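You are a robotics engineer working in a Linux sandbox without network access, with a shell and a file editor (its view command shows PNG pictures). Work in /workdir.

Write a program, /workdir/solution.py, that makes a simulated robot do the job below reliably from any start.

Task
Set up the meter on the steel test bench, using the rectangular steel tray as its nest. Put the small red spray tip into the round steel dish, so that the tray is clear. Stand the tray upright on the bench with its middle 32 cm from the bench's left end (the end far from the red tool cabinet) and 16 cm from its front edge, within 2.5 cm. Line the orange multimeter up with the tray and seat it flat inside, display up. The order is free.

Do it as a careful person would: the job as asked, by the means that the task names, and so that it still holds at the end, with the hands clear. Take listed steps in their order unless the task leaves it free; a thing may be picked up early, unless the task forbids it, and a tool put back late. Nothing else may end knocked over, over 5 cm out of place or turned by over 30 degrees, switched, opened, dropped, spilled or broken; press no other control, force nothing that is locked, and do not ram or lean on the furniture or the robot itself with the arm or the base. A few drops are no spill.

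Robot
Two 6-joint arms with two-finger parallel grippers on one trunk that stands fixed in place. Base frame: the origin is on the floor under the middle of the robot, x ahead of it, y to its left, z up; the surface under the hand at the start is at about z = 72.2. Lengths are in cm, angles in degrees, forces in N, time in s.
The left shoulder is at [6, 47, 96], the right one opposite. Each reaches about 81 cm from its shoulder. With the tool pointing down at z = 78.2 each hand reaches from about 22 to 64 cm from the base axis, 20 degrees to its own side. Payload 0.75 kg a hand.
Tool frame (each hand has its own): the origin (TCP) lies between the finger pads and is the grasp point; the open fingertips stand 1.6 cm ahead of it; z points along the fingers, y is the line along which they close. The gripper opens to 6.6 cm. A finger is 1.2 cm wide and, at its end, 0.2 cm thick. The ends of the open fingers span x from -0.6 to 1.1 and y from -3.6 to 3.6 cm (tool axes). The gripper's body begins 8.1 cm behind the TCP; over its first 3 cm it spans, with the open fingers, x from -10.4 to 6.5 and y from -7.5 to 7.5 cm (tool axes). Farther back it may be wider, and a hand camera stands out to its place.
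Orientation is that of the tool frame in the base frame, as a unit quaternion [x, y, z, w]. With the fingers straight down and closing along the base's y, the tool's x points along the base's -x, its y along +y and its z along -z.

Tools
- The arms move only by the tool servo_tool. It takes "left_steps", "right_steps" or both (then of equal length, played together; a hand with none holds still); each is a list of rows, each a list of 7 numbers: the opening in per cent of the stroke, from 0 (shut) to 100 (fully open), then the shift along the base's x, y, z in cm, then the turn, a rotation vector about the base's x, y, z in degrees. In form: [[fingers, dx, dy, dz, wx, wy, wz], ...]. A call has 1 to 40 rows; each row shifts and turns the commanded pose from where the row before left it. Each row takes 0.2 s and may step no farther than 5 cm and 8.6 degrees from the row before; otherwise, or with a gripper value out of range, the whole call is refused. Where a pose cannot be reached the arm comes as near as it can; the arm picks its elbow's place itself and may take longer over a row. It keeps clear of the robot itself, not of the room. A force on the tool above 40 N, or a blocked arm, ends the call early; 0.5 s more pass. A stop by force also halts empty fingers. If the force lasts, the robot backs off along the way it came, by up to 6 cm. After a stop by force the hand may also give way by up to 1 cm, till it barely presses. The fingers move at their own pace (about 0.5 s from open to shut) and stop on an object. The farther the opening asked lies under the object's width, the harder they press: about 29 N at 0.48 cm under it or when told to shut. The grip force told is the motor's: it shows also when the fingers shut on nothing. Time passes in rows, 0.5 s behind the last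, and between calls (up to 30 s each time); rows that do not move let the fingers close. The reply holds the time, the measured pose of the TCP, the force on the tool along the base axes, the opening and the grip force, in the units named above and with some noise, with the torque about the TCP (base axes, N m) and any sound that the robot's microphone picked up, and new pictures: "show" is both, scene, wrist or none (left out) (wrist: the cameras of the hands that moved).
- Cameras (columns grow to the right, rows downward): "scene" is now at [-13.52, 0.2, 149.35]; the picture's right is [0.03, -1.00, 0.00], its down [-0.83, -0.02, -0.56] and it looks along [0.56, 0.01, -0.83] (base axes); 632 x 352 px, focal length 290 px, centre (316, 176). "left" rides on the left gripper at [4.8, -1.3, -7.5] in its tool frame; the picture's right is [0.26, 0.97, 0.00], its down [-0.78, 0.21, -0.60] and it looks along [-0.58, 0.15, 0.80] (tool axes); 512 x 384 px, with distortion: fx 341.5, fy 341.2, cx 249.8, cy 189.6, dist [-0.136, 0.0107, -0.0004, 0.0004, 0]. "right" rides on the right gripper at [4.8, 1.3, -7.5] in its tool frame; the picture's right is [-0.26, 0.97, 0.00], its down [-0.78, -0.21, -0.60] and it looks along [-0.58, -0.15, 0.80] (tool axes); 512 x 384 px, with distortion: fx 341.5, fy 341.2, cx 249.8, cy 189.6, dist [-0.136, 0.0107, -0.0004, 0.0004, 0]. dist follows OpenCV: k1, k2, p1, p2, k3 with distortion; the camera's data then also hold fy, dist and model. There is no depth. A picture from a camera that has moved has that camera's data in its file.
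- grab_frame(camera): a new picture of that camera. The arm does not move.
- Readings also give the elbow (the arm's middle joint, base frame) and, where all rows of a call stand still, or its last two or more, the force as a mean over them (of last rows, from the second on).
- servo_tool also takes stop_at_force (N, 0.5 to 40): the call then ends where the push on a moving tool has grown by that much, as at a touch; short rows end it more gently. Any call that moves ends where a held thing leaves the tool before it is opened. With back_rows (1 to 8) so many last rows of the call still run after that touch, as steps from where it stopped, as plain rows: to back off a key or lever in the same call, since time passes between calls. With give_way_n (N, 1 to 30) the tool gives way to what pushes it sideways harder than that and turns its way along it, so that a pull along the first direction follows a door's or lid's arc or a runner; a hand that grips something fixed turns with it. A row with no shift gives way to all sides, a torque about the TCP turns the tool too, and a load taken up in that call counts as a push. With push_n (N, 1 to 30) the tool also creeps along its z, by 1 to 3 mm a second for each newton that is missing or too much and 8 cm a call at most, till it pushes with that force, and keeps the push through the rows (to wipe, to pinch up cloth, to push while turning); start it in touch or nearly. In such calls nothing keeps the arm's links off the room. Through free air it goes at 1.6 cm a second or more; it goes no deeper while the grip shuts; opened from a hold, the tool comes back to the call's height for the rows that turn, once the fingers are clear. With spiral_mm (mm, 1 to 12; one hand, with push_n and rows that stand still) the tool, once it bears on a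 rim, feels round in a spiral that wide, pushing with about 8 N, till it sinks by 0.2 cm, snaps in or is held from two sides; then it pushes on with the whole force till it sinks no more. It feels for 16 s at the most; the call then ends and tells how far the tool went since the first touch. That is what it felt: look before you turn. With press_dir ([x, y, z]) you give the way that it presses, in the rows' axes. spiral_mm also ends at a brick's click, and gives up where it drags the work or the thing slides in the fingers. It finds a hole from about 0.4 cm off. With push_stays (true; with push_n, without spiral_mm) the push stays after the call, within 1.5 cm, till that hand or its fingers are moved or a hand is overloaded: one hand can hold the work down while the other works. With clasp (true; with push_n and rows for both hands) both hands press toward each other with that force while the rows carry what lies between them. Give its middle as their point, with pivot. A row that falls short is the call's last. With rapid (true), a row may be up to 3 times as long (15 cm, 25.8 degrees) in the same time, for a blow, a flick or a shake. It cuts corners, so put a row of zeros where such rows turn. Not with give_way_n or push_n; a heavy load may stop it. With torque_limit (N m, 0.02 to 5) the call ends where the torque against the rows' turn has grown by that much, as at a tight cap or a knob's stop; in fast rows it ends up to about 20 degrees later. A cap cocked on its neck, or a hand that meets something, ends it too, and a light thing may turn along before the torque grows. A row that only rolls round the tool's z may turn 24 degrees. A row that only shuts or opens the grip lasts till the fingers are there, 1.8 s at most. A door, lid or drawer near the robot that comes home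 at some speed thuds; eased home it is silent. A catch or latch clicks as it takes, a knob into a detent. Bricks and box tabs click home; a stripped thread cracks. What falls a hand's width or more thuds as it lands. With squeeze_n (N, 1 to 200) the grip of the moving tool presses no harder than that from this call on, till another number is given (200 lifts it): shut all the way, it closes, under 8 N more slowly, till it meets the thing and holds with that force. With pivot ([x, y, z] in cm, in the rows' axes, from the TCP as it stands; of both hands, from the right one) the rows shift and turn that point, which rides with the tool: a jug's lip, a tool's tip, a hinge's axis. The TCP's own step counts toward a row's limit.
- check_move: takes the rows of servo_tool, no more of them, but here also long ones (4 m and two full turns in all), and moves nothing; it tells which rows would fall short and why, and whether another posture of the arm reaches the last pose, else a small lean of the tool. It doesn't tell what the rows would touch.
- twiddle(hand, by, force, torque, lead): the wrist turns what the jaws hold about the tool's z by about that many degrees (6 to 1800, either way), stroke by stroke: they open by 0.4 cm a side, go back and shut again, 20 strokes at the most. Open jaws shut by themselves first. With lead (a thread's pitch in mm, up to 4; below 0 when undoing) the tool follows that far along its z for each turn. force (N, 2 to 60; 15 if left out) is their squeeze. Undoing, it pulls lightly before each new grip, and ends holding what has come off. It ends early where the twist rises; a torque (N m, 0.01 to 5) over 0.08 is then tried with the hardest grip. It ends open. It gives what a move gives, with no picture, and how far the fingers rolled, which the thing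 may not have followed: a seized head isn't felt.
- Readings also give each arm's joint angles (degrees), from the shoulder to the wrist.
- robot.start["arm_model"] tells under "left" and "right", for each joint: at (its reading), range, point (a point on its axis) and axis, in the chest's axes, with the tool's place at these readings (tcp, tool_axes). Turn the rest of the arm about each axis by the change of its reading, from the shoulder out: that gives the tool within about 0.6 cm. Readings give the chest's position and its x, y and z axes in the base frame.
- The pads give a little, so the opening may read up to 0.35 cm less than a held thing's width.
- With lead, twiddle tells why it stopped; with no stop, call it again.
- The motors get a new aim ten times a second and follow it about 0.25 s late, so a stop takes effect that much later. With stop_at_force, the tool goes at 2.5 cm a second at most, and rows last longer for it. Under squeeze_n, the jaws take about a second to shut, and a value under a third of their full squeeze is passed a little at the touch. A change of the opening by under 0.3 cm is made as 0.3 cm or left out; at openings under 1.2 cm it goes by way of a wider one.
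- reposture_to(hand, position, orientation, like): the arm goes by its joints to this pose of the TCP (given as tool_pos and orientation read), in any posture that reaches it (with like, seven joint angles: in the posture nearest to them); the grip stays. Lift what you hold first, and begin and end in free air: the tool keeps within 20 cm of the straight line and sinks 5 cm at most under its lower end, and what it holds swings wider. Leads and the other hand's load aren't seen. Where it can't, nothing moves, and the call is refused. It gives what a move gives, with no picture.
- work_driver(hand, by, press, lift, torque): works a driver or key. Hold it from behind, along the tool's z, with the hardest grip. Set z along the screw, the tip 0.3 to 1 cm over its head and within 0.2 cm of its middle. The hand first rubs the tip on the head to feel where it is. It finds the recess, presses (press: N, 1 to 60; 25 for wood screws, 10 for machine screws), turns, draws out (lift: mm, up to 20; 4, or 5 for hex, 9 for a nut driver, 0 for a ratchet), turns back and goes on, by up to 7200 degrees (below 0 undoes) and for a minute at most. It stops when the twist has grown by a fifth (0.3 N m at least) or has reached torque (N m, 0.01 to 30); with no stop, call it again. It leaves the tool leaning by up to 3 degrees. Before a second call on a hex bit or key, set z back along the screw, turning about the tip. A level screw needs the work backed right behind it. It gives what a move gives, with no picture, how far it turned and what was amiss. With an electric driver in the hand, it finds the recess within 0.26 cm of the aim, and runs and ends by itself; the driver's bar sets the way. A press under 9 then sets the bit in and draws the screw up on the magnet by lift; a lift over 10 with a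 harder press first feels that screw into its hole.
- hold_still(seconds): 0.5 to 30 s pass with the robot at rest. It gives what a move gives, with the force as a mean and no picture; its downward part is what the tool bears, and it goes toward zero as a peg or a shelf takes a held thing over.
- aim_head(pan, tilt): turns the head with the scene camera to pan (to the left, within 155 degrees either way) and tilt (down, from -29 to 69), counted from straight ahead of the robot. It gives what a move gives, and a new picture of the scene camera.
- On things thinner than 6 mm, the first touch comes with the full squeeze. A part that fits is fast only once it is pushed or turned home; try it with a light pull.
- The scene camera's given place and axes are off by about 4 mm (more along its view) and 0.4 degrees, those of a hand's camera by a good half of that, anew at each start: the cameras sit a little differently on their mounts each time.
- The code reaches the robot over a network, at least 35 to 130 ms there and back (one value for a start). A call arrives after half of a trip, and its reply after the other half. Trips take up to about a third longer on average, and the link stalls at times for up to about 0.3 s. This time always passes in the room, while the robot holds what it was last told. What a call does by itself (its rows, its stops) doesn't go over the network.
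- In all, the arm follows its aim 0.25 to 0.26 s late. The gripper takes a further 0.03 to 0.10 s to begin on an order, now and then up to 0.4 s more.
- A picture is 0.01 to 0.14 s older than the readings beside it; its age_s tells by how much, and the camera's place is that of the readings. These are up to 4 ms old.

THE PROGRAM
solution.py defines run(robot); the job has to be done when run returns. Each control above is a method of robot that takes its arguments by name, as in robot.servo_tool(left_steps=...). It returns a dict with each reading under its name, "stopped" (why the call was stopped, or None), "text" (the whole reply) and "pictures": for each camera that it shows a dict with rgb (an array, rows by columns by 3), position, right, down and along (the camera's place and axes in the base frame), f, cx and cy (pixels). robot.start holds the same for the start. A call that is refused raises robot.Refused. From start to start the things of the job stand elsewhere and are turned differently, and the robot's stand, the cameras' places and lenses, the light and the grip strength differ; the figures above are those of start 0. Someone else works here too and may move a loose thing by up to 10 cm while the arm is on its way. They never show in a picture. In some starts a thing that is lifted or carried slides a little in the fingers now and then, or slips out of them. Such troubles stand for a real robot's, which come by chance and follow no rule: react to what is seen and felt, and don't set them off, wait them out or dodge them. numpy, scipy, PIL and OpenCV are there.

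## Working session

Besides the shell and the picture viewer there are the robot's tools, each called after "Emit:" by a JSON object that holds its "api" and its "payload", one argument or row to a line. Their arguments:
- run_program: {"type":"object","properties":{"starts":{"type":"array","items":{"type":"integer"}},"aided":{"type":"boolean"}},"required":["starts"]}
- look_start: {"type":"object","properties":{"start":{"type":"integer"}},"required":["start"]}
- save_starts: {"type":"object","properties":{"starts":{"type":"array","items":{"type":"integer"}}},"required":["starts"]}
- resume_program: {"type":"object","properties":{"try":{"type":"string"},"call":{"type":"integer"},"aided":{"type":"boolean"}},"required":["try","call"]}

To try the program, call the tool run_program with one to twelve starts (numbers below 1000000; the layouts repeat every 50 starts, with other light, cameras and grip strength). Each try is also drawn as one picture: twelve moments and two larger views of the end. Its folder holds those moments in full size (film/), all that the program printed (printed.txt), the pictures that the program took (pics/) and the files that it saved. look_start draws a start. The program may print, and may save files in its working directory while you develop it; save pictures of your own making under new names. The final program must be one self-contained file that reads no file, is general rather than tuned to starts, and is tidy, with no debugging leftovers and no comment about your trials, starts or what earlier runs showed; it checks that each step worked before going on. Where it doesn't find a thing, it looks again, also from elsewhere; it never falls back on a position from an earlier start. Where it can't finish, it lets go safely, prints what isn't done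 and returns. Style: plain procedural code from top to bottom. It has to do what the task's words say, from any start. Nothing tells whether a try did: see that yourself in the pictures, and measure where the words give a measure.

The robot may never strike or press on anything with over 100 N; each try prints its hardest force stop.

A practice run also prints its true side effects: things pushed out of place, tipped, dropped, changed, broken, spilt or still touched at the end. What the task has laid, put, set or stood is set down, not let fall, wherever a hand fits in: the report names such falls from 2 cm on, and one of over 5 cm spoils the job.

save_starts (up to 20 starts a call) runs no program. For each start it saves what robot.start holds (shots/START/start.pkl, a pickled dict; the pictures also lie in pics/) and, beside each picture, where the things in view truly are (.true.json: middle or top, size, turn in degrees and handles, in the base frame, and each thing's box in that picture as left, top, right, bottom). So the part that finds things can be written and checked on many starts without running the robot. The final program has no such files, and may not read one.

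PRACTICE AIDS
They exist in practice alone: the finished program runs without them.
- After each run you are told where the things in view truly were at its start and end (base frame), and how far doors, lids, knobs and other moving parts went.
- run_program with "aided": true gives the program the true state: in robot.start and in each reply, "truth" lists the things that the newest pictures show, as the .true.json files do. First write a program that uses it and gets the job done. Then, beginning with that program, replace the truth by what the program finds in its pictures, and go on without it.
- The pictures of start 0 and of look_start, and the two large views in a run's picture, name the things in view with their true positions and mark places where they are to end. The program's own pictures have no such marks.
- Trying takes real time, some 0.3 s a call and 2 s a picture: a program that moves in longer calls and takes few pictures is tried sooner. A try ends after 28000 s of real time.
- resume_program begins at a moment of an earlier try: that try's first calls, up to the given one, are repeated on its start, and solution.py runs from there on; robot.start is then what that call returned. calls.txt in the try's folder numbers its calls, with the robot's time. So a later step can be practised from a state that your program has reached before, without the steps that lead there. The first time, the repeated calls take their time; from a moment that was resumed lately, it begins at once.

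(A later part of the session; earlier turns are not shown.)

```bash
cd /workdir; cat src/a_see.py
```

```text
"""Sets up the multimeter in the steel tray.

The tray is carried to its place by one wall and the red tip is put into the dish. The meter is wider than a
gripper opens, so both hands clasp it between their lower fingertips, turn it if need be, and seat it.
Before each step the head camera surveys the bench; the hand cameras then refine what it found.
Poses of things are [x, y, z of the underside, heading of the short axis, tilt about x, tilt about y].
"""
import cv2
import numpy as np
from numpy.linalg import norm
from scipy.spatial.transform import Rotation as Rot
import copy, pickle, time  # DEV
LOG = []  # DEV
np.set_printoptions(precision=2, suppress=True, linewidth=220)  # DEV

BENCH_Z = 72.2
BENCH_DEPTH = 57.5                       # the robot's platform hides the front edge, so it is reckoned from the back
FROM_LEFT, FROM_FRONT = 32.0, 16.0
METER = np.array([4.9, 8.0, 5.6])        # half width, half length, height
PLATE = np.array([3.8, 6.83, 4.65])      # the meter's dark face: half width, half length, height
DISPLAY = np.array([3.05, 2.5, 5.97])    # half width, from, to
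TRAY = np.array([6.48, 8.98, 3.5])       # half width, half length, height
DISH = np.array([7.4, 7.4, 4.2])
TIP = np.array([1.5, 1.5, 3.0])
TRAY_FLOOR, DISH_FLOOR = 0.4, 1.4
PLATFORM = np.array([18.7, 78.0, 84.0])  # the robot's own platform: front, underside, top
MOTOR = np.array([14.0, 78.0])           # the fixed motor begins this far from the bench's front edge and left end
GRID = np.stack(np.meshgrid(np.arange(0, 95, 0.5), np.arange(-80, 70, 0.5), indexing="ij"), -1)
UP = np.array([0.0, 0.0, 1.0])
FLAT = np.array([1, 1, 1e-3, 1, 1e-3, 1e-3])
SURE = 0.55                              # the score from which the tray or the dish counts as found


# ---------------------------------------------------------------- geometry

def unit(v):
    return v / (norm(v, axis=-1, keepdims=True) + 1e-12)


def heading(degrees):
    angle = np.radians(degrees)
    return np.stack([np.cos(angle), np.sin(angle), 0 * angle], -1)


def bearing(v):
    return np.degrees(np.arctan2(v[..., 1], v[..., 0]))


def wrap(degrees, period=360):
    return (degrees + period / 2) % period - period / 2


def spin(vector):
    return cv2.Rodrigues(np.array(vector, float))[0]


def spin_of(matrix):
    return Rot.from_matrix(matrix).as_rotvec()


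def axes_of(degrees):
    return np.array([heading(degrees)[:2], heading(degrees + 90)[:2]])


def at_height(xy, height):
    return np.concatenate([xy, np.full(xy.shape[:-1] + (1,), BENCH_Z + height)], -1)


def flat_pose(xy, turn=0.0):
    return np.array([xy[0], xy[1], BENCH_Z, turn, 0, 0], float)


def place(points, pose, pivot=None):
    """Model points at one pose or many; the tilt turns about pivot."""
    many = pose.reshape(-1, 6)
    zero = np.zeros(len(many))
    turn = Rot.from_rotvec(np.c_[zero, zero, many[:, 3]], degrees=True).as_matrix()
    tilt = Rot.from_rotvec(np.c_[many[:, 4:6], zero], degrees=True).as_matrix()
    about = many[:, None, :3] if pivot is None else pivot
    out = (points @ turn.transpose(0, 2, 1) + many[:, None, :3] - about) @ tilt.transpose(0, 2, 1) + about
    return out.reshape(pose.shape[:-1] + points.shape)


def outline(half_x, y0, y1, z, spacing, radius=0.01):
    """Points along a rectangle with rounded corners, and their outward normals."""
    corners = np.array([[-half_x, y0, z], [half_x, y0, z], [half_x, y1, z], [-half_x, y1, z]])
    points = np.vstack([np.linspace(a, b, max(2, int(norm(b - a) / spacing)) + 2)[1:-1]
                        for a, b in zip(corners, np.roll(corners, -1, 0))])
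    core = np.clip(points, corners[0] + [radius, radius, 0], corners[2] - [radius, radius, 0])
    normals = unit(points - core)
    return core + radius * normals, normals


def beyond(xy, pose, size):
    """How far points lie outside a thing's footprint; below zero inside it."""
    over = np.abs((xy[..., :2] - pose[:2]) @ axes_of(pose[3]).T) - size[:2] + 1.5
    return norm(np.maximum(over, 0), axis=-1) + np.minimum(over.max(-1), 0) - 1.5


def disc(radius):
    return cv2.getStructuringElement(cv2.MORPH_ELLIPSE, (int(4 * radius) + 1,) * 2)


# ---------------------------------------------------------------- pictures

def project(pic, points):
    q = (points - pic["position"]) @ np.array([pic["right"], pic["down"], pic["along"]]).T
    depth = np.maximum(q[..., 2], 0.5)
    x, y = q[..., 0] / depth, q[..., 1] / depth
    if "dist" in pic:
        k1, k2, p1, p2 = pic["dist"][:4]
        r = np.minimum(x * x + y * y, 2.0)
        s = 1 + k1 * r + k2 * r * r
        x, y = x * s + 2 * p1 * x * y + p2 * (r + 2 * x * x), y * s + p1 * (r + 2 * y * y) + 2 * p2 * x * y
    return np.stack([pic["cx"] + pic["f"] * x, pic["cy"] + pic.get("fy", pic["f"]) * y], -1)


def sample(image, pixels):
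    """Bilinear values of an image at any array of pixels."""
    flat = pixels.reshape(-1, 2).astype(np.float32)
    n = len(flat)
    flat = np.vstack([flat, np.zeros((-n % 512, 2), np.float32)]).reshape(-1, 512, 2)
    out = cv2.remap(image, flat, None, cv2.INTER_LINEAR, borderMode=cv2.BORDER_CONSTANT, borderValue=0)
    return out.reshape((-1,) + image.shape[2:])[:n].reshape(pixels.shape[:-1] + image.shape[2:])


def read(pic, layers, points):
    """The values of each layer where a picture shows these points."""
    return np.moveaxis(sample(np.dstack(layers).astype(np.float32), project(pic, points)), -1, 0)


def blur(image, sigma):
    return cv2.GaussianBlur(image.astype(np.float32), (0, 0), sigma)


def lightness(pic, sigma):
    return blur(np.log(pic["rgb"].mean(2) + 8.0), sigma)


def orangeness(pic):
    r, g, b = blur(pic["rgb"], 0.6).transpose(2, 0, 1)
    hue = (g - b) / np.maximum(r - b, 1)
    vivid = np.clip(((r - b) / (r + g + b + 25) - 0.17) / 0.12, 0, 1)
    return vivid * np.clip((hue - 0.2) / 0.15, 0, 1) * np.clip((0.95 - hue) / 0.15, 0, 1)


def redness(pic):
    r, g, b = blur(pic["rgb"], 0.6).transpose(2, 0, 1)
    hue = (g - b) / np.maximum(r - b, 1)
    return np.clip(((r - g) / (r + g + 20) - 0.14) / 0.12, 0, 1) * np.clip((0.4 - hue) / 0.15, 0, 1)


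def against_bench(pic):
    """How much lighter and how much bluer than the bench each pixel of a scene picture is."""
    logs = blur(np.log(pic["rgb"] + 8.0), 0.7)
    middle = read(pic, [logs, pic["free"]], at_height(GRID[66:120, 110:210], 0))
    logs -= np.median(middle[:3, middle[3] > 0.99], axis=1)
    return logs.mean(2), logs[..., 2] - logs[..., 0]


def without(pic, pose, size, margin=0.3):
    """A picture in which a thing no longer counts as free view."""
    ring = outline(size[0] + margin, -size[1] - margin, size[1] + margin, 0, 1.0, 1.5)[0]
    points = place(np.vstack([ring, ring + UP * min(size[2], PLATE[2])]), pose)
    points = points[(points - pic["position"]) @ pic["along"] > 1]
    free = pic["free"].copy()
    if len(points) > 2:
        cv2.fillConvexPoly(free, cv2.convexHull(project(pic, points).astype(np.int32)), 0)
    return dict(pic, free=free)


# ---------------------------------------------------------------- fitting models

def search(score, guess, spread, rounds=9, count=900):
    """Cross-entropy search for the pose with the best score."""
    rng = np.random.default_rng(0)
    poses = guess + rng.normal(size=(3 * count, 6)) * spread
    for k in range(rounds):
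        value = score(poses) - 0.006 * (((poses - guess) / spread) ** 2).sum(1)
        best = poses[np.argsort(-value)[:40]]
        step = (best[rng.integers(0, 40, count)] - best[rng.integers(0, 40, count)]) * 0.5
        step += rng.normal(size=(count, 6)) * spread * 0.1 * 0.7 ** k
        poses = np.vstack([best, best[rng.integers(0, 20, count)] + step])
    return best[0], score(best[:1])[0]


def scan(score, places, turns):
    """The best pose near the best of many places, and its score."""
    poses = np.vstack([np.c_[at_height(places, 0), np.tile([turn, 0, 0], (len(places), 1))] for turn in turns])
    values = np.concatenate([score(part) for part in np.array_split(poses, len(poses) // 4000 + 1)])
    found = []
    for _ in range(6):
        best = poses[values.argmax()]
        values[norm(poses[:, :2] - best[:2], axis=1) < 3] = -9
        found.append(search(score, best, FLAT * [1.5, 1.5, 1, 8, 1, 1], 6, 200))
    return max(found, key=lambda pair: pair[1])


def fit_edges(pic, points, normals, respond, pose, guess, spread, pivot, reaches):
    """Draws a model's edges onto the picture's. Gives the pose, its covariance, the share of the edges
    in view, and the share of these that were found."""
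    tangents = np.cross(UP, normals)
    for reach in reaches:
        at = project(pic, place(points, pose, pivot))
        across = unit(project(pic, place(points + 0.02 * tangents, pose, pivot)) - at)[:, ::-1] * [1, -1]
        across *= np.sign(((project(pic, place(points + 0.02 * normals, pose, pivot)) - at) * across).sum(1))[:, None]
        offsets = np.arange(-reach - 1, reach + 1.01, 0.25)
        pixels = at[:, None] + offsets[:, None] * across[:, None]
        strength = respond(pixels)
        free = sample(pic["free"], pixels).min(1) > 0.99
        peak = (strength * np.exp(-0.5 * (offsets / (1.2 * reach)) ** 2)).argmax(1)
        top = strength[np.arange(len(peak)), peak]
        near = np.clip(strength - 0.6 * top[:, None], 0, None) * (np.abs(offsets - offsets[peak, None]) < 1.6)
        target = at + ((near * offsets).sum(1) / (near.sum(1) + 1e-9))[:, None] * across
        found = free & (top > 1)
        for _ in range(4):
            trial = project(pic, place(points, pose + np.vstack([np.zeros(6), 0.01 * np.eye(6)]), pivot))
            miss = ((trial - target) * across).sum(-1)
            slope = (miss[1:] - miss[0]).T / 0.01
            weight = found * np.minimum(top / 3, 1) / (1 + (miss[0] / max(0.3 * reach, 0.5)) ** 2) ** 2
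            firmness = slope.T @ (slope * weight[:, None])
            pull = slope.T @ (weight * miss[0]) + (pose - guess) / spread ** 2
            pose = pose - np.linalg.solve(firmness + np.diag(1 / spread ** 2), pull)
    return {"pose": pose, "doubt": np.linalg.inv(firmness / 4 + np.diag(0.1 / spread ** 2)), "view": free.mean(),
            "found": (found & (np.abs(miss[0]) < 1.2)).sum() / max(free.sum(), 1)}


def best_fit(fits, guess, spread):
    return max(fits, key=lambda fit: fit["found"] - 0.02 * norm((fit["pose"] - guess) / spread) ** 2)


def fit_meter(pic, guess, spread, pivot=None):
    """Fits the meter near a guess: first by its colours, then by the edges of its face and display."""
    scale = pic["f"] / norm(guess[:3] - pic["position"])
    eye = (pic["position"] - guess[:3]) @ spin(UP * np.radians(guess[3]))
    plate, plate_out = outline(PLATE[0], -PLATE[1], PLATE[1], PLATE[2], 0.5)
    plate[(plate_out * (eye - plate)).sum(1) > 0, 2] -= 0.2
    window, window_out = outline(*DISPLAY, PLATE[2] + 0.17, 0.4)
    edges, brighter = np.vstack([plate, window]), np.vstack([plate_out, -window_out])
    ring, out = outline(METER[0] - 0.3, 0.3 - METER[1], METER[1] - 0.3, 3.4, 1.6)
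    ring = ring[(out * unit(eye - ring)).sum(1) > -0.35]
    face = np.array([[x, y, PLATE[2]] for x in (-3.1, -1, 1, 3.1) for y in (-6.1, -3.5, -1, 1.7)])
    glass = np.array([[x, y, PLATE[2]] for x in (-2.4, -0.8, 0.8, 2.4) for y in (3.1, 4.2, 5.3)])
    around, out = outline(METER[0] + 1, -METER[1] - 1, METER[1] + 1, 2.2, 2.5)
    around[:, 2] -= 2 * np.clip(out @ unit(eye), 0, 1)
    groups = [ring, face, glass, around, (edges + 0.4 * brighter)[::3], (edges - 0.4 * brighter)[::3]]
    probes, parts = np.vstack(groups), np.cumsum([len(group) for group in groups[:-1]])
    logs = blur(np.log(pic["rgb"] + 10.0), max(0.5, 0.17 * scale))
    layers = np.dstack([blur(orangeness(pic), max(0.5, 0.25 * scale)), logs[..., 1], np.ones_like(pic["free"]), logs[..., 0]])
    layers *= pic["free"][..., None]

    def score(poses):
        *patches, bright, dark = np.split(sample(layers, project(pic, place(probes, poses, pivot))), parts, 1)
        r, f, g, a = (patch.sum(1).T for patch in patches)
        contrast = np.clip(g[1] / (g[2] + 0.01) - f[1] / (f[2] + 0.01), -1, 1.3) * np.minimum(g[2] / 6, 1) * np.minimum(f[2] / 6, 1)
        seen = bright[..., 2] * dark[..., 2] > 0.99
        steps = (np.clip(2 * (bright - dark)[..., 3], -1, 1) * seen).mean(1) / (0.7 * seen.mean(1) + 0.3)
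        return r[0] / (0.7 * r[2] + 0.3 * len(ring)) + 0.5 * contrast + 2 * steps - f[0] / len(face) - g[0] / len(glass) - a[0] / len(around)

    red, green = blur(pic["rgb"][..., 0], 0.6), blur(pic["rgb"][..., 1], 0.6)

    def respond(pixels):
        return np.gradient(np.vstack([sample(red, pixels[:len(plate)]), sample(green, pixels[len(plate):])]), axis=1)

    reaches = np.maximum(max(2.0, 0.6 * scale) * np.array([1, 0.5, 0.25, 0]), 1.5)
    starts = search(score, guess, spread)[0], search(score, guess, spread / 4, 6, 300)[0], guess
    return best_fit([fit_edges(pic, edges, brighter, respond, pose, guess, spread, pivot, reaches) for pose in starts], guess, spread)


def fit_vessel(pic, size, guess, spread, pivot=None):
    """Fits the tray or the dish near a guess in a hand's picture, by its thin bright rim and the foot of its far wall."""
    scale = pic["f"] / norm(guess[:3] - pic["position"])
    light = lightness(pic, 1.0)
    rim, out = outline(size[0], -size[1], size[1], size[2] - 0.03, 0.4, 1.5 if size is TRAY else size[0] - 0.01)
    far = (unit(place(rim, guess) - pic["position"]) * place(out, guess * [0, 0, 0, 1, 0, 0])).sum(1) > 0.25
    foot = (rim - 0.55 * out - (size[2] - 0.7) * UP)[far][::2]
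    probes, weights = np.vstack([rim[::2], foot]), np.r_[np.ones(len(rim[::2])), np.full(len(foot), 0.8)]
    edges = np.clip(np.hypot(*np.gradient(light)) / 0.03, 0, 1) + np.clip((light - lightness(pic, 3.0)) / 0.06, 0, 1)
    free = cv2.erode(pic["free"], np.ones((7, 7)))
    layers = np.dstack([blur(edges, 0.12 * scale) * free, free])

    def score(poses):
        value, seen = np.average(sample(layers, project(pic, place(probes, poses, pivot))), 1, weights).T
        return value / (0.7 * seen + 0.3)

    def respond(pixels):
        profile = cv2.blur(sample(light, pixels), (1, 3))
        padded = np.pad(profile, ((0, 0), (10, 10)), "edge")
        before, after = padded[:, :-20], padded[:, 20:]
        return np.maximum(profile - (before + after) / 2, 0) / 0.03 + np.abs(after - before) / 0.2

    return best_fit([fit_edges(pic, rim, out, respond, pose, guess, spread, pivot, [max(4, 0.3 * scale), 3.5, 3])
                     for pose in (search(score, guess, spread)[0], guess)], guess, spread)


# ---------------------------------------------------------------- finding things

def find_bench(pic):
    """The bench's turn and how far out its back edge and its left end lie, or None. Beyond them it is paler."""
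    light, blue = against_bench(pic)

    def steps(turn, along, across, axis):
        grid = np.stack(np.meshgrid(along, across, indexing="ij"), -1) @ axes_of(turn)
        pale, free = np.moveaxis(read(pic, [light + 2 * blue, pic["free"]], at_height(grid, 0)), axis + 1, 1)
        inside = np.clip((0.6 - np.abs(pale[:-7])) / 0.3, 0, 1) * free[:-7] * free[7:]
        return (np.clip(pale[7:] - pale[5:-2], -0.5, 0.5) * inside).mean(1)

    along, across, turns = np.arange(50, 105, 0.25), np.arange(-10, 70, 0.25), np.arange(-9, 9.1, 3)
    backs = np.array([steps(turn, along, across[:160], 0) for turn in turns])
    k, edge = np.unravel_index(backs.argmax(), backs.shape)
    lefts = steps(turns[k], along[edge + 5] - np.arange(2, 26, 0.5), across, 1)
    if min(backs.max(), lefts.max()) < 0.06:
        return None
    return {"turn": turns[k], "back": along[edge + 5], "left": across[lefts.argmax() + 5]}


def from_corner(bench, xy):
    """How far points lie from the bench's front edge and from its left end."""
    along, across = np.moveaxis(xy[..., :2] @ axes_of(bench["turn"]).T, -1, 0)
    return along - bench["back"] + BENCH_DEPTH, bench["left"] - across


def on_bench(bench, xy, margin):
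    front, left = from_corner(bench, xy)
    return (front > margin) & (front < BENCH_DEPTH - margin) & (left > margin)


def by_motor(bench, xy, margin):
    front, left = from_corner(bench, xy)
    return (front > MOTOR[0] - margin) & (left > MOTOR[1] - margin)


def find_meter(pic, bench):
    """The meter's pose anywhere on the bench, or None."""
    orange, free = read(pic, [orangeness(pic), pic["free"]], at_height(GRID, 3))
    ring = cv2.circle(np.zeros((41, 41), np.float32), (20, 20), 13, 1, 10)
    middle = GRID.reshape(-1, 2)[(cv2.filter2D(orange * free, -1, ring) * on_bench(bench, GRID, 0)).argmax()]
    for spread in (FLAT * [3, 3, 1, 45, 1, 1], np.array([3, 3, 1.5, 45, 10, 10])):
        fits = [fit_meter(pic, flat_pose(middle, turn), spread) for turn in range(0, 360, 60)]
        fit = max(fits, key=lambda fit: fit["found"] * fit["view"] ** 0.5)
        print("   meter", fit["pose"], fit["view"], fit["found"])  # DEV
        if fit["view"] > 0.4 and fit["found"] > 0.8:
            return fit["pose"]
    return None


def find_tray(pic, bench):
    """The tray's likeliest pose in a scene picture, and its score: dark walls round a plain, pale floor."""
    free = cv2.erode(pic["free"], np.ones((3, 3)))
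    dark = np.clip((lightness(pic, 2.5) - lightness(pic, 0.7)) / 0.12, -1, 1)
    pale = np.clip(against_bench(pic)[0] / 0.15, -1, 1)
    layers = np.dstack([dark * free, 0.25 + 0.75 * free, (0.2 * pale - 0.7 * np.abs(dark)) * free])
    rim, out = outline(TRAY[0] - 0.1, 0.1 - TRAY[1], TRAY[1] - 0.1, 2.7, 2.0)
    floor = np.array([[x, y, 2.0] for x in (-3.5, 0, 3.5) for y in (-6, -3, 3, 6)])
    probes = np.vstack([rim, rim - 1.2 * UP, floor])

    def score(poses):
        walls, inside = np.split(sample(layers, project(pic, place(probes, poses))), [2 * len(rim)], 1)
        toward = unit(pic["position"] - poses[:, :3])
        facing = np.abs((place(out, poses * [0, 0, 0, 1, 0, 0]) * toward[:, None]).sum(-1))
        weight = np.tile(np.minimum(facing + 0.1, 0.35), 2)
        return (walls[..., 0] * weight).sum(1) / (walls[..., 1] * weight).sum(1) + inside[..., 2].mean(1)

    places = np.stack(np.meshgrid(np.arange(22, 72, 0.8), np.arange(-25, 50, 0.8)), -1)
    return scan(score, places[on_bench(bench, places, 4)], np.arange(0, 180, 7.5))


def find_dish(pic, bench):
    """The dish's likeliest pose in a scene picture, and its score: a bright round rim, a pale floor, plain bench round it."""
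    layers = np.dstack([against_bench(pic)[0], pic["free"]])
    ring = heading(np.arange(0, 360, 12))
    probes = np.vstack([ring * (DISH[0] + d) + UP * DISH[2] for d in (-0.3, 0.8, 2.6)] + [ring * 3.5 + [1, 0, DISH_FLOOR]])

    def score(poses):
        light, free = sample(layers, project(pic, place(probes, poses))).reshape(-1, 4, len(ring), 2).T
        rim, outside, around, floor = np.moveaxis(light, 1, 0)
        value = np.clip((rim - outside) / 0.1, -1, 1) + np.clip(floor / 0.4, -0.5, 0.5) - np.clip(-around / 0.3 - 1, 0, 1)
        return (value * free.min(1)).sum(0) / np.maximum(free.min(1).sum(0), 22) / 1.5

    places = GRID[44:, 80:]
    return scan(score, places[on_bench(bench, places, 5) & ~by_motor(bench, places, 3)], [0])


def find_vessels(pic, bench):
    """The dish and the tray, each with its score. Either may pass for the other, so both orders of search are tried."""
    dish, tray = find_dish(pic, bench), find_tray(pic, bench)
    pairs = [(dish, find_tray(without(pic, dish[0], DISH), bench)), (find_dish(without(pic, tray[0], TRAY), bench), tray)]
    print("   vessels", *["dish %s %.2f tray %s %.2f;" % (d[0][:2], d[1], t[0][[0, 1, 3]], t[1]) for d, t in pairs])  # DEV
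    return max(pairs, key=lambda pair: pair[0][1] + pair[1][1])


def find_tip(pic, region):
    """Where in a region of the grid the tip lies, or None: a small round red patch with nothing red or black round it."""
    light = lightness(pic, 0.7)
    black = light < np.median(light[pic["free"] > 0]) - 0.9
    red, black = read(pic, [redness(pic) * pic["free"], black * pic["free"]], at_height(GRID, TRAY_FLOOR + 0.3))
    ring = np.float32(disc(3.5) - np.pad(disc(2), 3))
    value = cv2.filter2D(red, -1, np.float32(disc(1.5))) / 4 - cv2.filter2D(red + 0.4 * black, -1, ring) / 4
    value *= region
    middle = GRID.reshape(-1, 2)[value.argmax()]
    print("   tip", middle, value.max())  # DEV
    if value.max() < 1.0:
        return None
    fine = middle + np.stack(np.meshgrid(*[np.arange(-2.5, 2.51, 0.1)] * 2), -1)
    red = read(pic, [redness(pic), pic["free"]], at_height(fine, TRAY_FLOOR + 0.55))[0]
    hull = cv2.moments(cv2.convexHull(fine[red > 0.5 * red.max()].astype(np.float32)))
    return np.array([hull["m10"], hull["m01"]]) / hull["m00"] if hull["m00"] > 0.5 else None


def clutter_heights(pic, bench):
    """Heights over the grid of the motor and of the dark and the coloured things, with a margin round them."""
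    light, blue, free = read(pic, [*against_bench(pic), pic["free"]], at_height(GRID, 1))
    shown = (free > 0.9) & on_bench(bench, GRID, 1.5)
    dark = np.uint8((blue > 0.16) & (light < 0.5) & shown)
    heights = cv2.morphologyEx(dark | ((blue < -0.16) & shown), cv2.MORPH_OPEN, disc(0.5)) * np.float32(3.6)
    heights[cv2.morphologyEx(dark, cv2.MORPH_OPEN, disc(3.5)) > 0] = 9
    return np.maximum(cv2.dilate(heights, disc(1)), 30 * by_motor(bench, GRID, 0))
```

```bash
cd /workdir; cat src/c_plan.py; cat dev/ex21.py; cat dev/build.py; cat dev/sub.py; cat dev/rep.sh
```

```text
# ---------------------------------------------------------------- planning

UPPER_ARM, FOREARM, HAND = 30.6, 30.0, 20.0
LEVELS = np.array([-0.6, 3.6, 4.3, 5.7, 9.0, 11.8, 30.0])
CLASP_HEIGHT, CLASP_LEAN = 3.1, 52
PUSH_HEIGHT = 2.6
GYRATION = 7.6     # how far out from its middle the meter rubs on the bench
EDGE_MARGIN = 6.0  # how near to the bench's edge the meter's middle may come
SIDE = {"left": 1, "right": -1}
FINGERTIP = {hand: np.array([0.2, SIDE[hand] * OPENING / 2, 1.6]) for hand in HANDS}  # the lower one in a clasp
SHUT_TIP = np.array([0.2, 0, 1.6])
SHUT_EDGES = np.array([[x, side * y, z] for side in (-1, 1)
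                       for x, y, z in ((-0.6, 0.2, 1.6), (1.1, 0.2, 1.6), (-1.05, 1.0, -0.5), (1.7, 1.0, -0.5))])
SLIDE, HALFWAY, OVER_RIM = 0.6, 2.1, 4.3  # heights at which things are carried


def ramp(value, easy, limit):
    """A cost: 0 while a value is easy, 1 at its limit, and more beyond."""
    return np.maximum((value - easy) / (limit - easy), 0) ** 2


def room(job, **instead):
    """How far each place on the grid lies from whatever is at least as tall as each of the levels."""
    meter, tray, dish, tip = ({**job, **instead}[name] for name in ("meter", "tray", "dish", "tip"))
    heights = job["clutter"].copy()
    if tip is not None:
        heights[norm(GRID - tip, axis=-1) < 1.2] = LEVELS[1]
    if tray is not None:
        heights[np.abs(beyond(GRID, tray, TRAY) + 0.1) < 0.3] = LEVELS[1]
    if dish is not None:
        heights[np.abs(norm(GRID - dish[:2], axis=-1) - DISH[0] + 0.3) < 0.5] = LEVELS[2]
    if meter is not None:
        heights[beyond(GRID, meter, METER) < 0] = LEVELS[3]
    heights[GRID[..., 0] < PLATFORM[0]] = LEVELS[5]
    return np.dstack([cv2.distanceTransform(np.uint8(heights < level - 0.01), cv2.DIST_L2, 5) / 2 for level in LEVELS])


def clearance(space, points):
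    cells = np.clip(np.round((points[..., :2] - GRID[0, 0]) * 2).astype(int), 0, np.array(GRID.shape[:2]) - 1)
    above = np.float32(np.maximum(points[..., 2:] - BENCH_Z - LEVELS, 0))
    return np.sqrt((space[cells[..., 0], cells[..., 1]] ** 2 + above ** 2).min(-1))


def hand_cost(job, hand, p, tool, space, width=OPENING, reach=(51, 58)):
    """How near poses bring an arm to its reach, to its joints' limits, to a straight wrist, or to other things."""
    x, y, z = np.moveaxis(tool, -1, 0)
    out = p - HAND * z - job[hand]["points"][1]
    far, level, ahead = norm(out, axis=-1), norm(out[..., :2], axis=-1), unit(out * [1, 1, 0])
    dip = np.arccos(np.clip((far ** 2 + FOREARM ** 2 - UPPER_ARM ** 2) / (2 * far * FOREARM), -1, 1))
    dip = (dip - np.arctan2(out[..., 2], level))[..., None]
    forearm = ahead * np.cos(dip) - UP * np.sin(dip)
    hinge = unit(np.cross(forearm, z))
    twist, bend, roll = (np.degrees(np.arccos(np.clip((a * b).sum(-1), -1, 1)))
                         for a, b in ((hinge, np.cross(UP, ahead)), (forearm, z), (hinge, y)))
    balls = hand_balls(width)
    gaps = clearance(space, p[..., None, :] + balls[:, :3] @ np.swapaxes(tool, -1, -2)) - balls[:, 3]
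    return (ramp(far, *reach) + ramp(level, 25, 14) + ramp(bend, 32, 13) + ramp(bend, 100, 122) + ramp(twist, 110, 160)
            + ramp(roll, 120, 165) + ramp(gaps, 0.5 + 0.6 * balls[:, 3], 0.15 * balls[:, 3]).max(-1))


def meter_room(poses, space):
    """How far the meter lies from other things at these poses."""
    return clearance(space + 9 * (LEVELS < 0), place(outline(METER[0], -METER[1], METER[1], 0, 2.0, 1.5)[0], poses)).min(-1)


def plan_view(job, hand, target, shared=False):
    """The cost of a pose from which a hand's camera has a point in the middle of its picture, and that pose.
    If both hands share the view, each keeps to its own side of the point."""
    toward = bearing(target - job[hand]["points"][1])
    options = np.array([(turn, lean) for turn in (0, -20, 20, -40, 40) for lean in (0, 10, 20, 30)])
    tools = np.array([aim(toward + turn, lean) for turn, lean in options])
    places = target - tools @ [-10.5, 2.5 * SIDE[hand], 17.5]
    balls = hand_balls(OPENING)
    aside = SIDE[hand] * (places[:, None, 1] + tools[:, 1] @ balls[:, :3].T - target[1]) - balls[:, 3]
    costs = hand_cost(job, hand, places, tools, room(job)) + np.abs(options) @ [0.002, 0.005] + shared * ramp(aside.min(1), 4, 2)
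    return costs.min(), (places[costs.argmin()], tools[costs.argmin()])


def raised(pose, height):
    return pose * [1, 1, 0, 1, 0, 0] + np.r_[0, 0, BENCH_Z + height, 0, 0, 0]


def aligned(pose, other):
    """The other pose, with that of its two headings which lies nearer to this one's."""
    return raised(other + np.round((pose - other) / 180) * [0, 0, 0, 180, 0, 0], 0)


def clasp_pose(pose, hand, toward, gap=0.0, lift=0.0):
    """The pose of a hand that heads this way with its lower fingertip at the middle of the meter's long side."""
    outward = heading(pose[..., 3]) * SIDE[hand] * np.sign(heading(pose[..., 3])[..., 1:2])
    point = outward * (METER[0] + gap + 0.56 * np.abs(np.cross(outward, heading(toward))[..., 2:])) + UP * CLASP_HEIGHT
    point = point + np.cross(np.radians(pose[..., [4, 5, 3]]) * [1, 1, 0], point)
    tool = aim(toward, CLASP_LEAN, -90 * SIDE[hand])
    return pose[..., :3] + point + UP * lift - tool @ FINGERTIP[hand], tool


def plan_carry(job, starts, end, space):
    """For poses of the meter: the effort of lifting it between both hands and carrying it to an end pose, and the
    heading that each hand best keeps on the way. A stretched arm cannot squeeze within its force limit."""
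    ends = aligned(starts, end)
    path = np.vstack([np.linspace(raised(starts, OVER_RIM), raised(ends, OVER_RIM), 3), [raised(ends, 1.4)]])
    effort, towards = 0, {}
    for hand in HANDS:
        options = wrap(end[3] - 90, 180) - 90 * SIDE[hand] + np.arange(-15, 16, 5)
        costs = [hand_cost(job, hand, *clasp_pose(starts, hand, toward, 0.5, 0.6), space, reach=(43.5, 47.5))
                 + hand_cost(job, hand, *clasp_pose(path, hand, toward), space, reach=(44, 56)).max(0)
                 + ramp(np.abs(wrap(toward - starts[:, 3], 180)), 6, 30) + ramp(abs(wrap(toward - end[3], 180)), 0, 30)
                 for toward in options]
        effort, towards[hand] = effort + np.min(costs, axis=0) / 2, options[np.argmin(costs, axis=0)]
    return effort, towards


def seat_effort(job, starts):
    """How hard it is to seat the meter from these poses, and how much it is there in the tray's way."""
    space = room(job, meter=None, tip=None, tray=job["goal"])
    crowding = ramp(np.minimum(meter_room(starts, space), beyond(starts, job["goal"], TRAY)), 3.2, 0.8)
    return plan_carry(job, starts, job["goal"], space)[0] + crowding


def staging_place(job):
    """Where the meter is best taken from: beside the tray's place, within easy reach of both hands."""
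    goal = job["goal"]
    poses = np.array([goal - [back, aside, 0, 0, 0, 0] for back in np.arange(-2, 16, 0.5) for aside in np.arange(8, 21, 0.5)])
    poses = poses[on_bench(job["bench"], poses, EDGE_MARGIN + 0.7)]
    return poses[(seat_effort(job, poses) + 0.01 * norm(poses - goal, axis=1)).argmin()]


def push_path(meter, pushes):
    """How the meter slides and turns ahead of a push, and where the pushed point goes, from just short of it.
    Each push is the heading of a side, how far from its middle and how long."""
    side, along, length = pushes.T
    travel = np.linspace(0, length, 5)
    turn = travel * along / GYRATION ** 2
    path = np.tile(raised(meter, 0), turn.shape + (1,))
    path[..., :3] -= (travel * np.sinc(turn / 2 / np.pi))[..., None] * heading(meter[3] + side + np.degrees(turn) / 2)
    path[..., 3] += np.degrees(turn)
    outward, half = heading(path[..., 3] + side), np.where(side % 180, METER[1], METER[0])
    points = path[..., :3] + outward * half[:, None] + np.cross(UP, outward) * along[:, None] + PUSH_HEIGHT * UP
    return path, np.vstack([points[:1] + 1.2 * outward[:1], points])


def pushing_edge(tool, forward):
    """From the tool point to the edge of the shut fingers that is foremost in a direction, level with their tip."""
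    edges = SHUT_EDGES @ np.swapaxes(tool, -1, -2)
    weights = np.exp(20 * edges @ forward[..., None])
    return (edges * weights).sum(-2) / weights.sum(-2) * [1, 1, 0] + tool @ SHUT_TIP * UP


def push_options(job, meter, space):
    """The pushes that can be made on a meter at this pose: for each its cost, where it ends, and how a hand makes it."""
    pushes = np.array([(side, along * (2.7 if side % 180 else 5.1), length) for side in range(0, 360, 90)
                       for along in np.linspace(-1, 1, 7) for length in (1.5, 3, 4.5, 6, 8, 10)])
    path, points = push_path(meter, pushes)
    stances = [(hand, turn, lean) for hand in HANDS for turn in (0, -40, 40, -80, 80) for lean in (0, 20, -20)]
    tools = np.array([[aim(meter[3] + side + 180 + turn, lean) for side in range(0, 360, 90)] for _, turn, lean in stances])
    tools = tools[:, pushes[:, 0].astype(int) // 90]
    edges = pushing_edge(tools, -heading(path[3, :, 3] + pushes[:, 0] + 4 * np.sign(pushes[:, 1])))
    costs = np.array([hand_cost(job, hand, points[[0, 1, 3, 5]] - edge, tool, space, 0).max(0) + abs(turn) / 400 + (lean < 0) / 10
                      for (hand, turn, lean), tool, edge in zip(stances, tools, edges)])
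    for hand, point in job["failed"]:
        costs[[stance[0] == hand for stance in stances]] += 0.5 * (norm(points[0] - point, axis=1) < 2.5)
    gaps = meter_room(path, space)
    crowding = ramp(gaps[1:] + np.maximum(1.2 - gaps[0], 0), 2.2, 0.8).max(0)
    risks = np.maximum(costs.min(0), crowding) + ~on_bench(job["bench"], path[-1], EDGE_MARGIN)
    return [{"cost": 0.4 + 0.5 * risks[k], "end": path[-1, k], "push": pushes[k], "from": points[0, k], "hand": stances[best][0],
             "tool": tools[best, k], "edge": edges[best, k]} for k, best in enumerate(costs.argmin(0)) if risks[k] < 1]


def plan_push(job, target):
    """The first of up to five pushes that bring the meter most cheaply to a target, or None if none does any good."""
    def outlook(poses):
        far = norm(poses[:, :2] - target[:2], axis=1) / 8 + np.abs(wrap(poses[:, 3] - target[3], 180)) / 45
        efforts = seat_effort(job, np.vstack([target, poses]))
        return 1.6 * far + np.tanh(1.5 * (efforts[1:] - efforts[0]))

    space, plans = room(job, meter=None), [(outlook(job["meter"][None])[0], 0, None, job["meter"])]
    best = plans[0]
    for _ in range(5):
        longer = [(spent + option["cost"], first or option, option["end"])
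                  for _, spent, first, pose in plans if spent + 0.4 < best[0] for option in push_options(job, pose, space)]
        if not longer:
            break
        ahead, cells = outlook(np.array([pose for _, _, pose in longer])), {}
        for plan in sorted([(plan[0] + rest, *plan) for plan, rest in zip(longer, ahead)], key=lambda plan: plan[0]):
            cells.setdefault(tuple(np.round((aligned(target, plan[3]) - target) / [5, 5, 1, 25, 1, 1])), plan)
        plans = list(cells.values())[:7]
        best = min(best, plans[0], key=lambda plan: plan[0])
    return best[2]


def wall_pose(pose, wall, along, turn, lean, back=0.0):
    """A hand's pose with its fingers astride one of the tray's walls, or drawn back from there."""
    point = heading(wall) * TRAY + heading(wall + 90) * along + UP * 1.3
    tool = aim(pose[3] + wall + turn, lean)
    return place(point[None], pose)[0] - tool @ [0.2, 0, 1.6 + back], tool


def plan_tray(job, end):
    """The hand and the grip on a wall by which the tray is best taken to this pose, or None."""
    grips = [(wall, along, turn, lean) for wall in range(0, 360, 90) for along in (0, -3, 3) for turn in (-90, 90)
             for lean in (0, 15, 30)]
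    poses = [[wall_pose(pose, *grip) for grip in grips] for pose in np.linspace(job["tray"], end, 3)]
    places, tools = (np.array([[pose[k] for pose in row] for row in poses]) for k in (0, 1))
    awkward = np.array([0.002 * (wall % 180) + 0.04 * abs(along) + 0.005 * lean for wall, along, _, lean in grips])
    start, way = room(job, tray=None), room(job, tray=None, tip=None)
    costs = np.array([np.maximum(hand_cost(job, hand, places[0], tools[0], start, 4),
                                 hand_cost(job, hand, places, tools, way, 4).max(0)) + awkward for hand in HANDS])
    hand, k = np.unravel_index(costs.argmin(), costs.shape)
    print("   plan_tray", HANDS[hand], grips[k], costs.min())  # DEV
    return (HANDS[hand], grips[k]) if costs.min() < 2 else None


def pinch_pose(spot, toward, lean, back=0.0):
    """A hand's pose with its fingertips at the disc of a tip that lies on this spot, or drawn back from there."""
    tool = aim(toward, lean)
    return spot + 0.65 * UP - tool @ (SHUT_TIP + [0.8 * np.sin(np.radians(lean)), 0, back]), tool


def plan_pinch(job, hand, spots, width, best_lean, space):
    """The cost, the spot, the heading and the lean of the best pinch at one of these spots."""
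    toward = bearing(spots[0] - job[hand]["points"][1])
    options = [(spot, toward + turn, lean) for spot in spots for turn in range(-105, 106, 15) for lean in range(0, 46, 9)]
    costs = hand_cost(job, hand, *map(np.array, zip(*[pinch_pose(*option) for option in options])), space, width)
    costs += [0.05 * norm(spot - spots[0]) + 0.002 * abs(turned - toward) + 0.003 * lean + ramp(abs(lean - best_lean), 0, 45)
              for spot, turned, lean in options]
    return costs.min(), options[costs.argmin()]


def plan_drop(job, hand, best_lean):
    spots = at_height(job["dish"][:2], DISH_FLOOR + 0.4) + np.vstack([np.zeros(3), 2 * heading(np.arange(0, 360, 45))])
    return plan_pinch(job, hand, spots, 4.0, best_lean, room(job, tip=None))


def plan_tip(job, spot):
    """The hand, the opening and the pinch by which the tip is best picked up for the dish, or None."""
    plans, space = [], room(job, tip=None)
    for hand in HANDS:
        reach, drop = plan_drop(job, hand, 15)
        for width in (5.4, 4.0):
            cost, pinch = plan_pinch(job, hand, [spot], width, drop[2], space)
            plans.append((reach + cost + 0.2 * (5.4 - width), hand, width, pinch))
    best = min(plans, key=lambda plan: plan[0])
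    print("   plan_tip", best, plan_drop(job, best[1], best[3][2]))  # DEV
    return best[1:] if best[0] < 5 else None

_lower_in = lower_in
STATE = {"n": 0}
def lower_in(job, hold):
    STATE["n"] += 1
    if STATE["n"] > 1:
        return _lower_in(job, hold)
    k = int(abs(job["robot"].start["right_tool_pos"][0]) * 100 + job["goal"][0] * 7) % 4
    off = [[1.8, 0], [-1.8, 0], [0, 2.6], [0, -2.6]][k]
    print("== perch", off)
    target = aligned(job["meter"], job["tray"]) + np.r_[off, 0, 0, 0, 0]
    carry(job, hold, raised(target, OVER_RIM))
    carry(job, hold, raised(target, 2.0))
    return False
import sys,re,glob
def source(dev=True,extra=None):
    s=''.join(open(f).read() for f in sorted(glob.glob('/workdir/src/[a-d]_*.py')))
    if extra: s+=open(extra).read()
    if not dev: s=''.join(l for l in s.splitlines(True) if '# DEV' not in l)
    return s
if __name__=='__main__':
    a=sys.argv[1:]
    s=source('final' not in a,next((x for x in a if x.endswith('.py')),None))
    compile(s,'solution.py','exec'); open('/workdir/solution.py','w').write(s); print(len(s.splitlines()),'lines')
def sub(f,a,b):
    s=open(f).read(); assert s.count(a)==1,(f,a,s.count(a)); open(f,'w').write(s.replace(a,b))
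def func(f,name,new):
    import re
    s=open(f).read(); m=re.search(r'^def %s\(.*?(?=\n\n\n|\Z)'%name,s,re.S|re.M); assert m,name
    open(f,'w').write(s[:m.start()]+new.strip('\n')+s[m.end():] if new.strip() else s[:m.start()]+s[m.end():].lstrip('\n'))
A,B,C,D=['/workdir/src/%s.py'%n for n in ('a_see','b_arm','c_plan','d_job')]
#!/bin/bash
# compact report of the steps of runs
for d in "$@"; do echo "=== $d"; grep -E "^==|^   push|^   effort|plan_t|carry_meter|Stop|Not done" runs/$d/dev.txt | sed -E 's/np.float64//g; s/, 72.2//g; s/, -?0.0, -?0.0//g; s/goal \[[^]]*\]//; s/^   plan_tip.*/   tip/; s/^   plan_tray/   tray/; s/(carry_meter [^{]*).*/\1/; s/(push [a-z]* \[[^]]*\]).*/\1/; s/ dish \[[^]]*\]//; s/ tip\([^)]*\)//; s/(effort [0-9.]* [0-9.]*).*/\1/' | awk '/^== t/{printf "\n%s", substr($0,6); next}{printf " %s",$0}' | tr -s ' ' | cut -c1-260; echo; done
```

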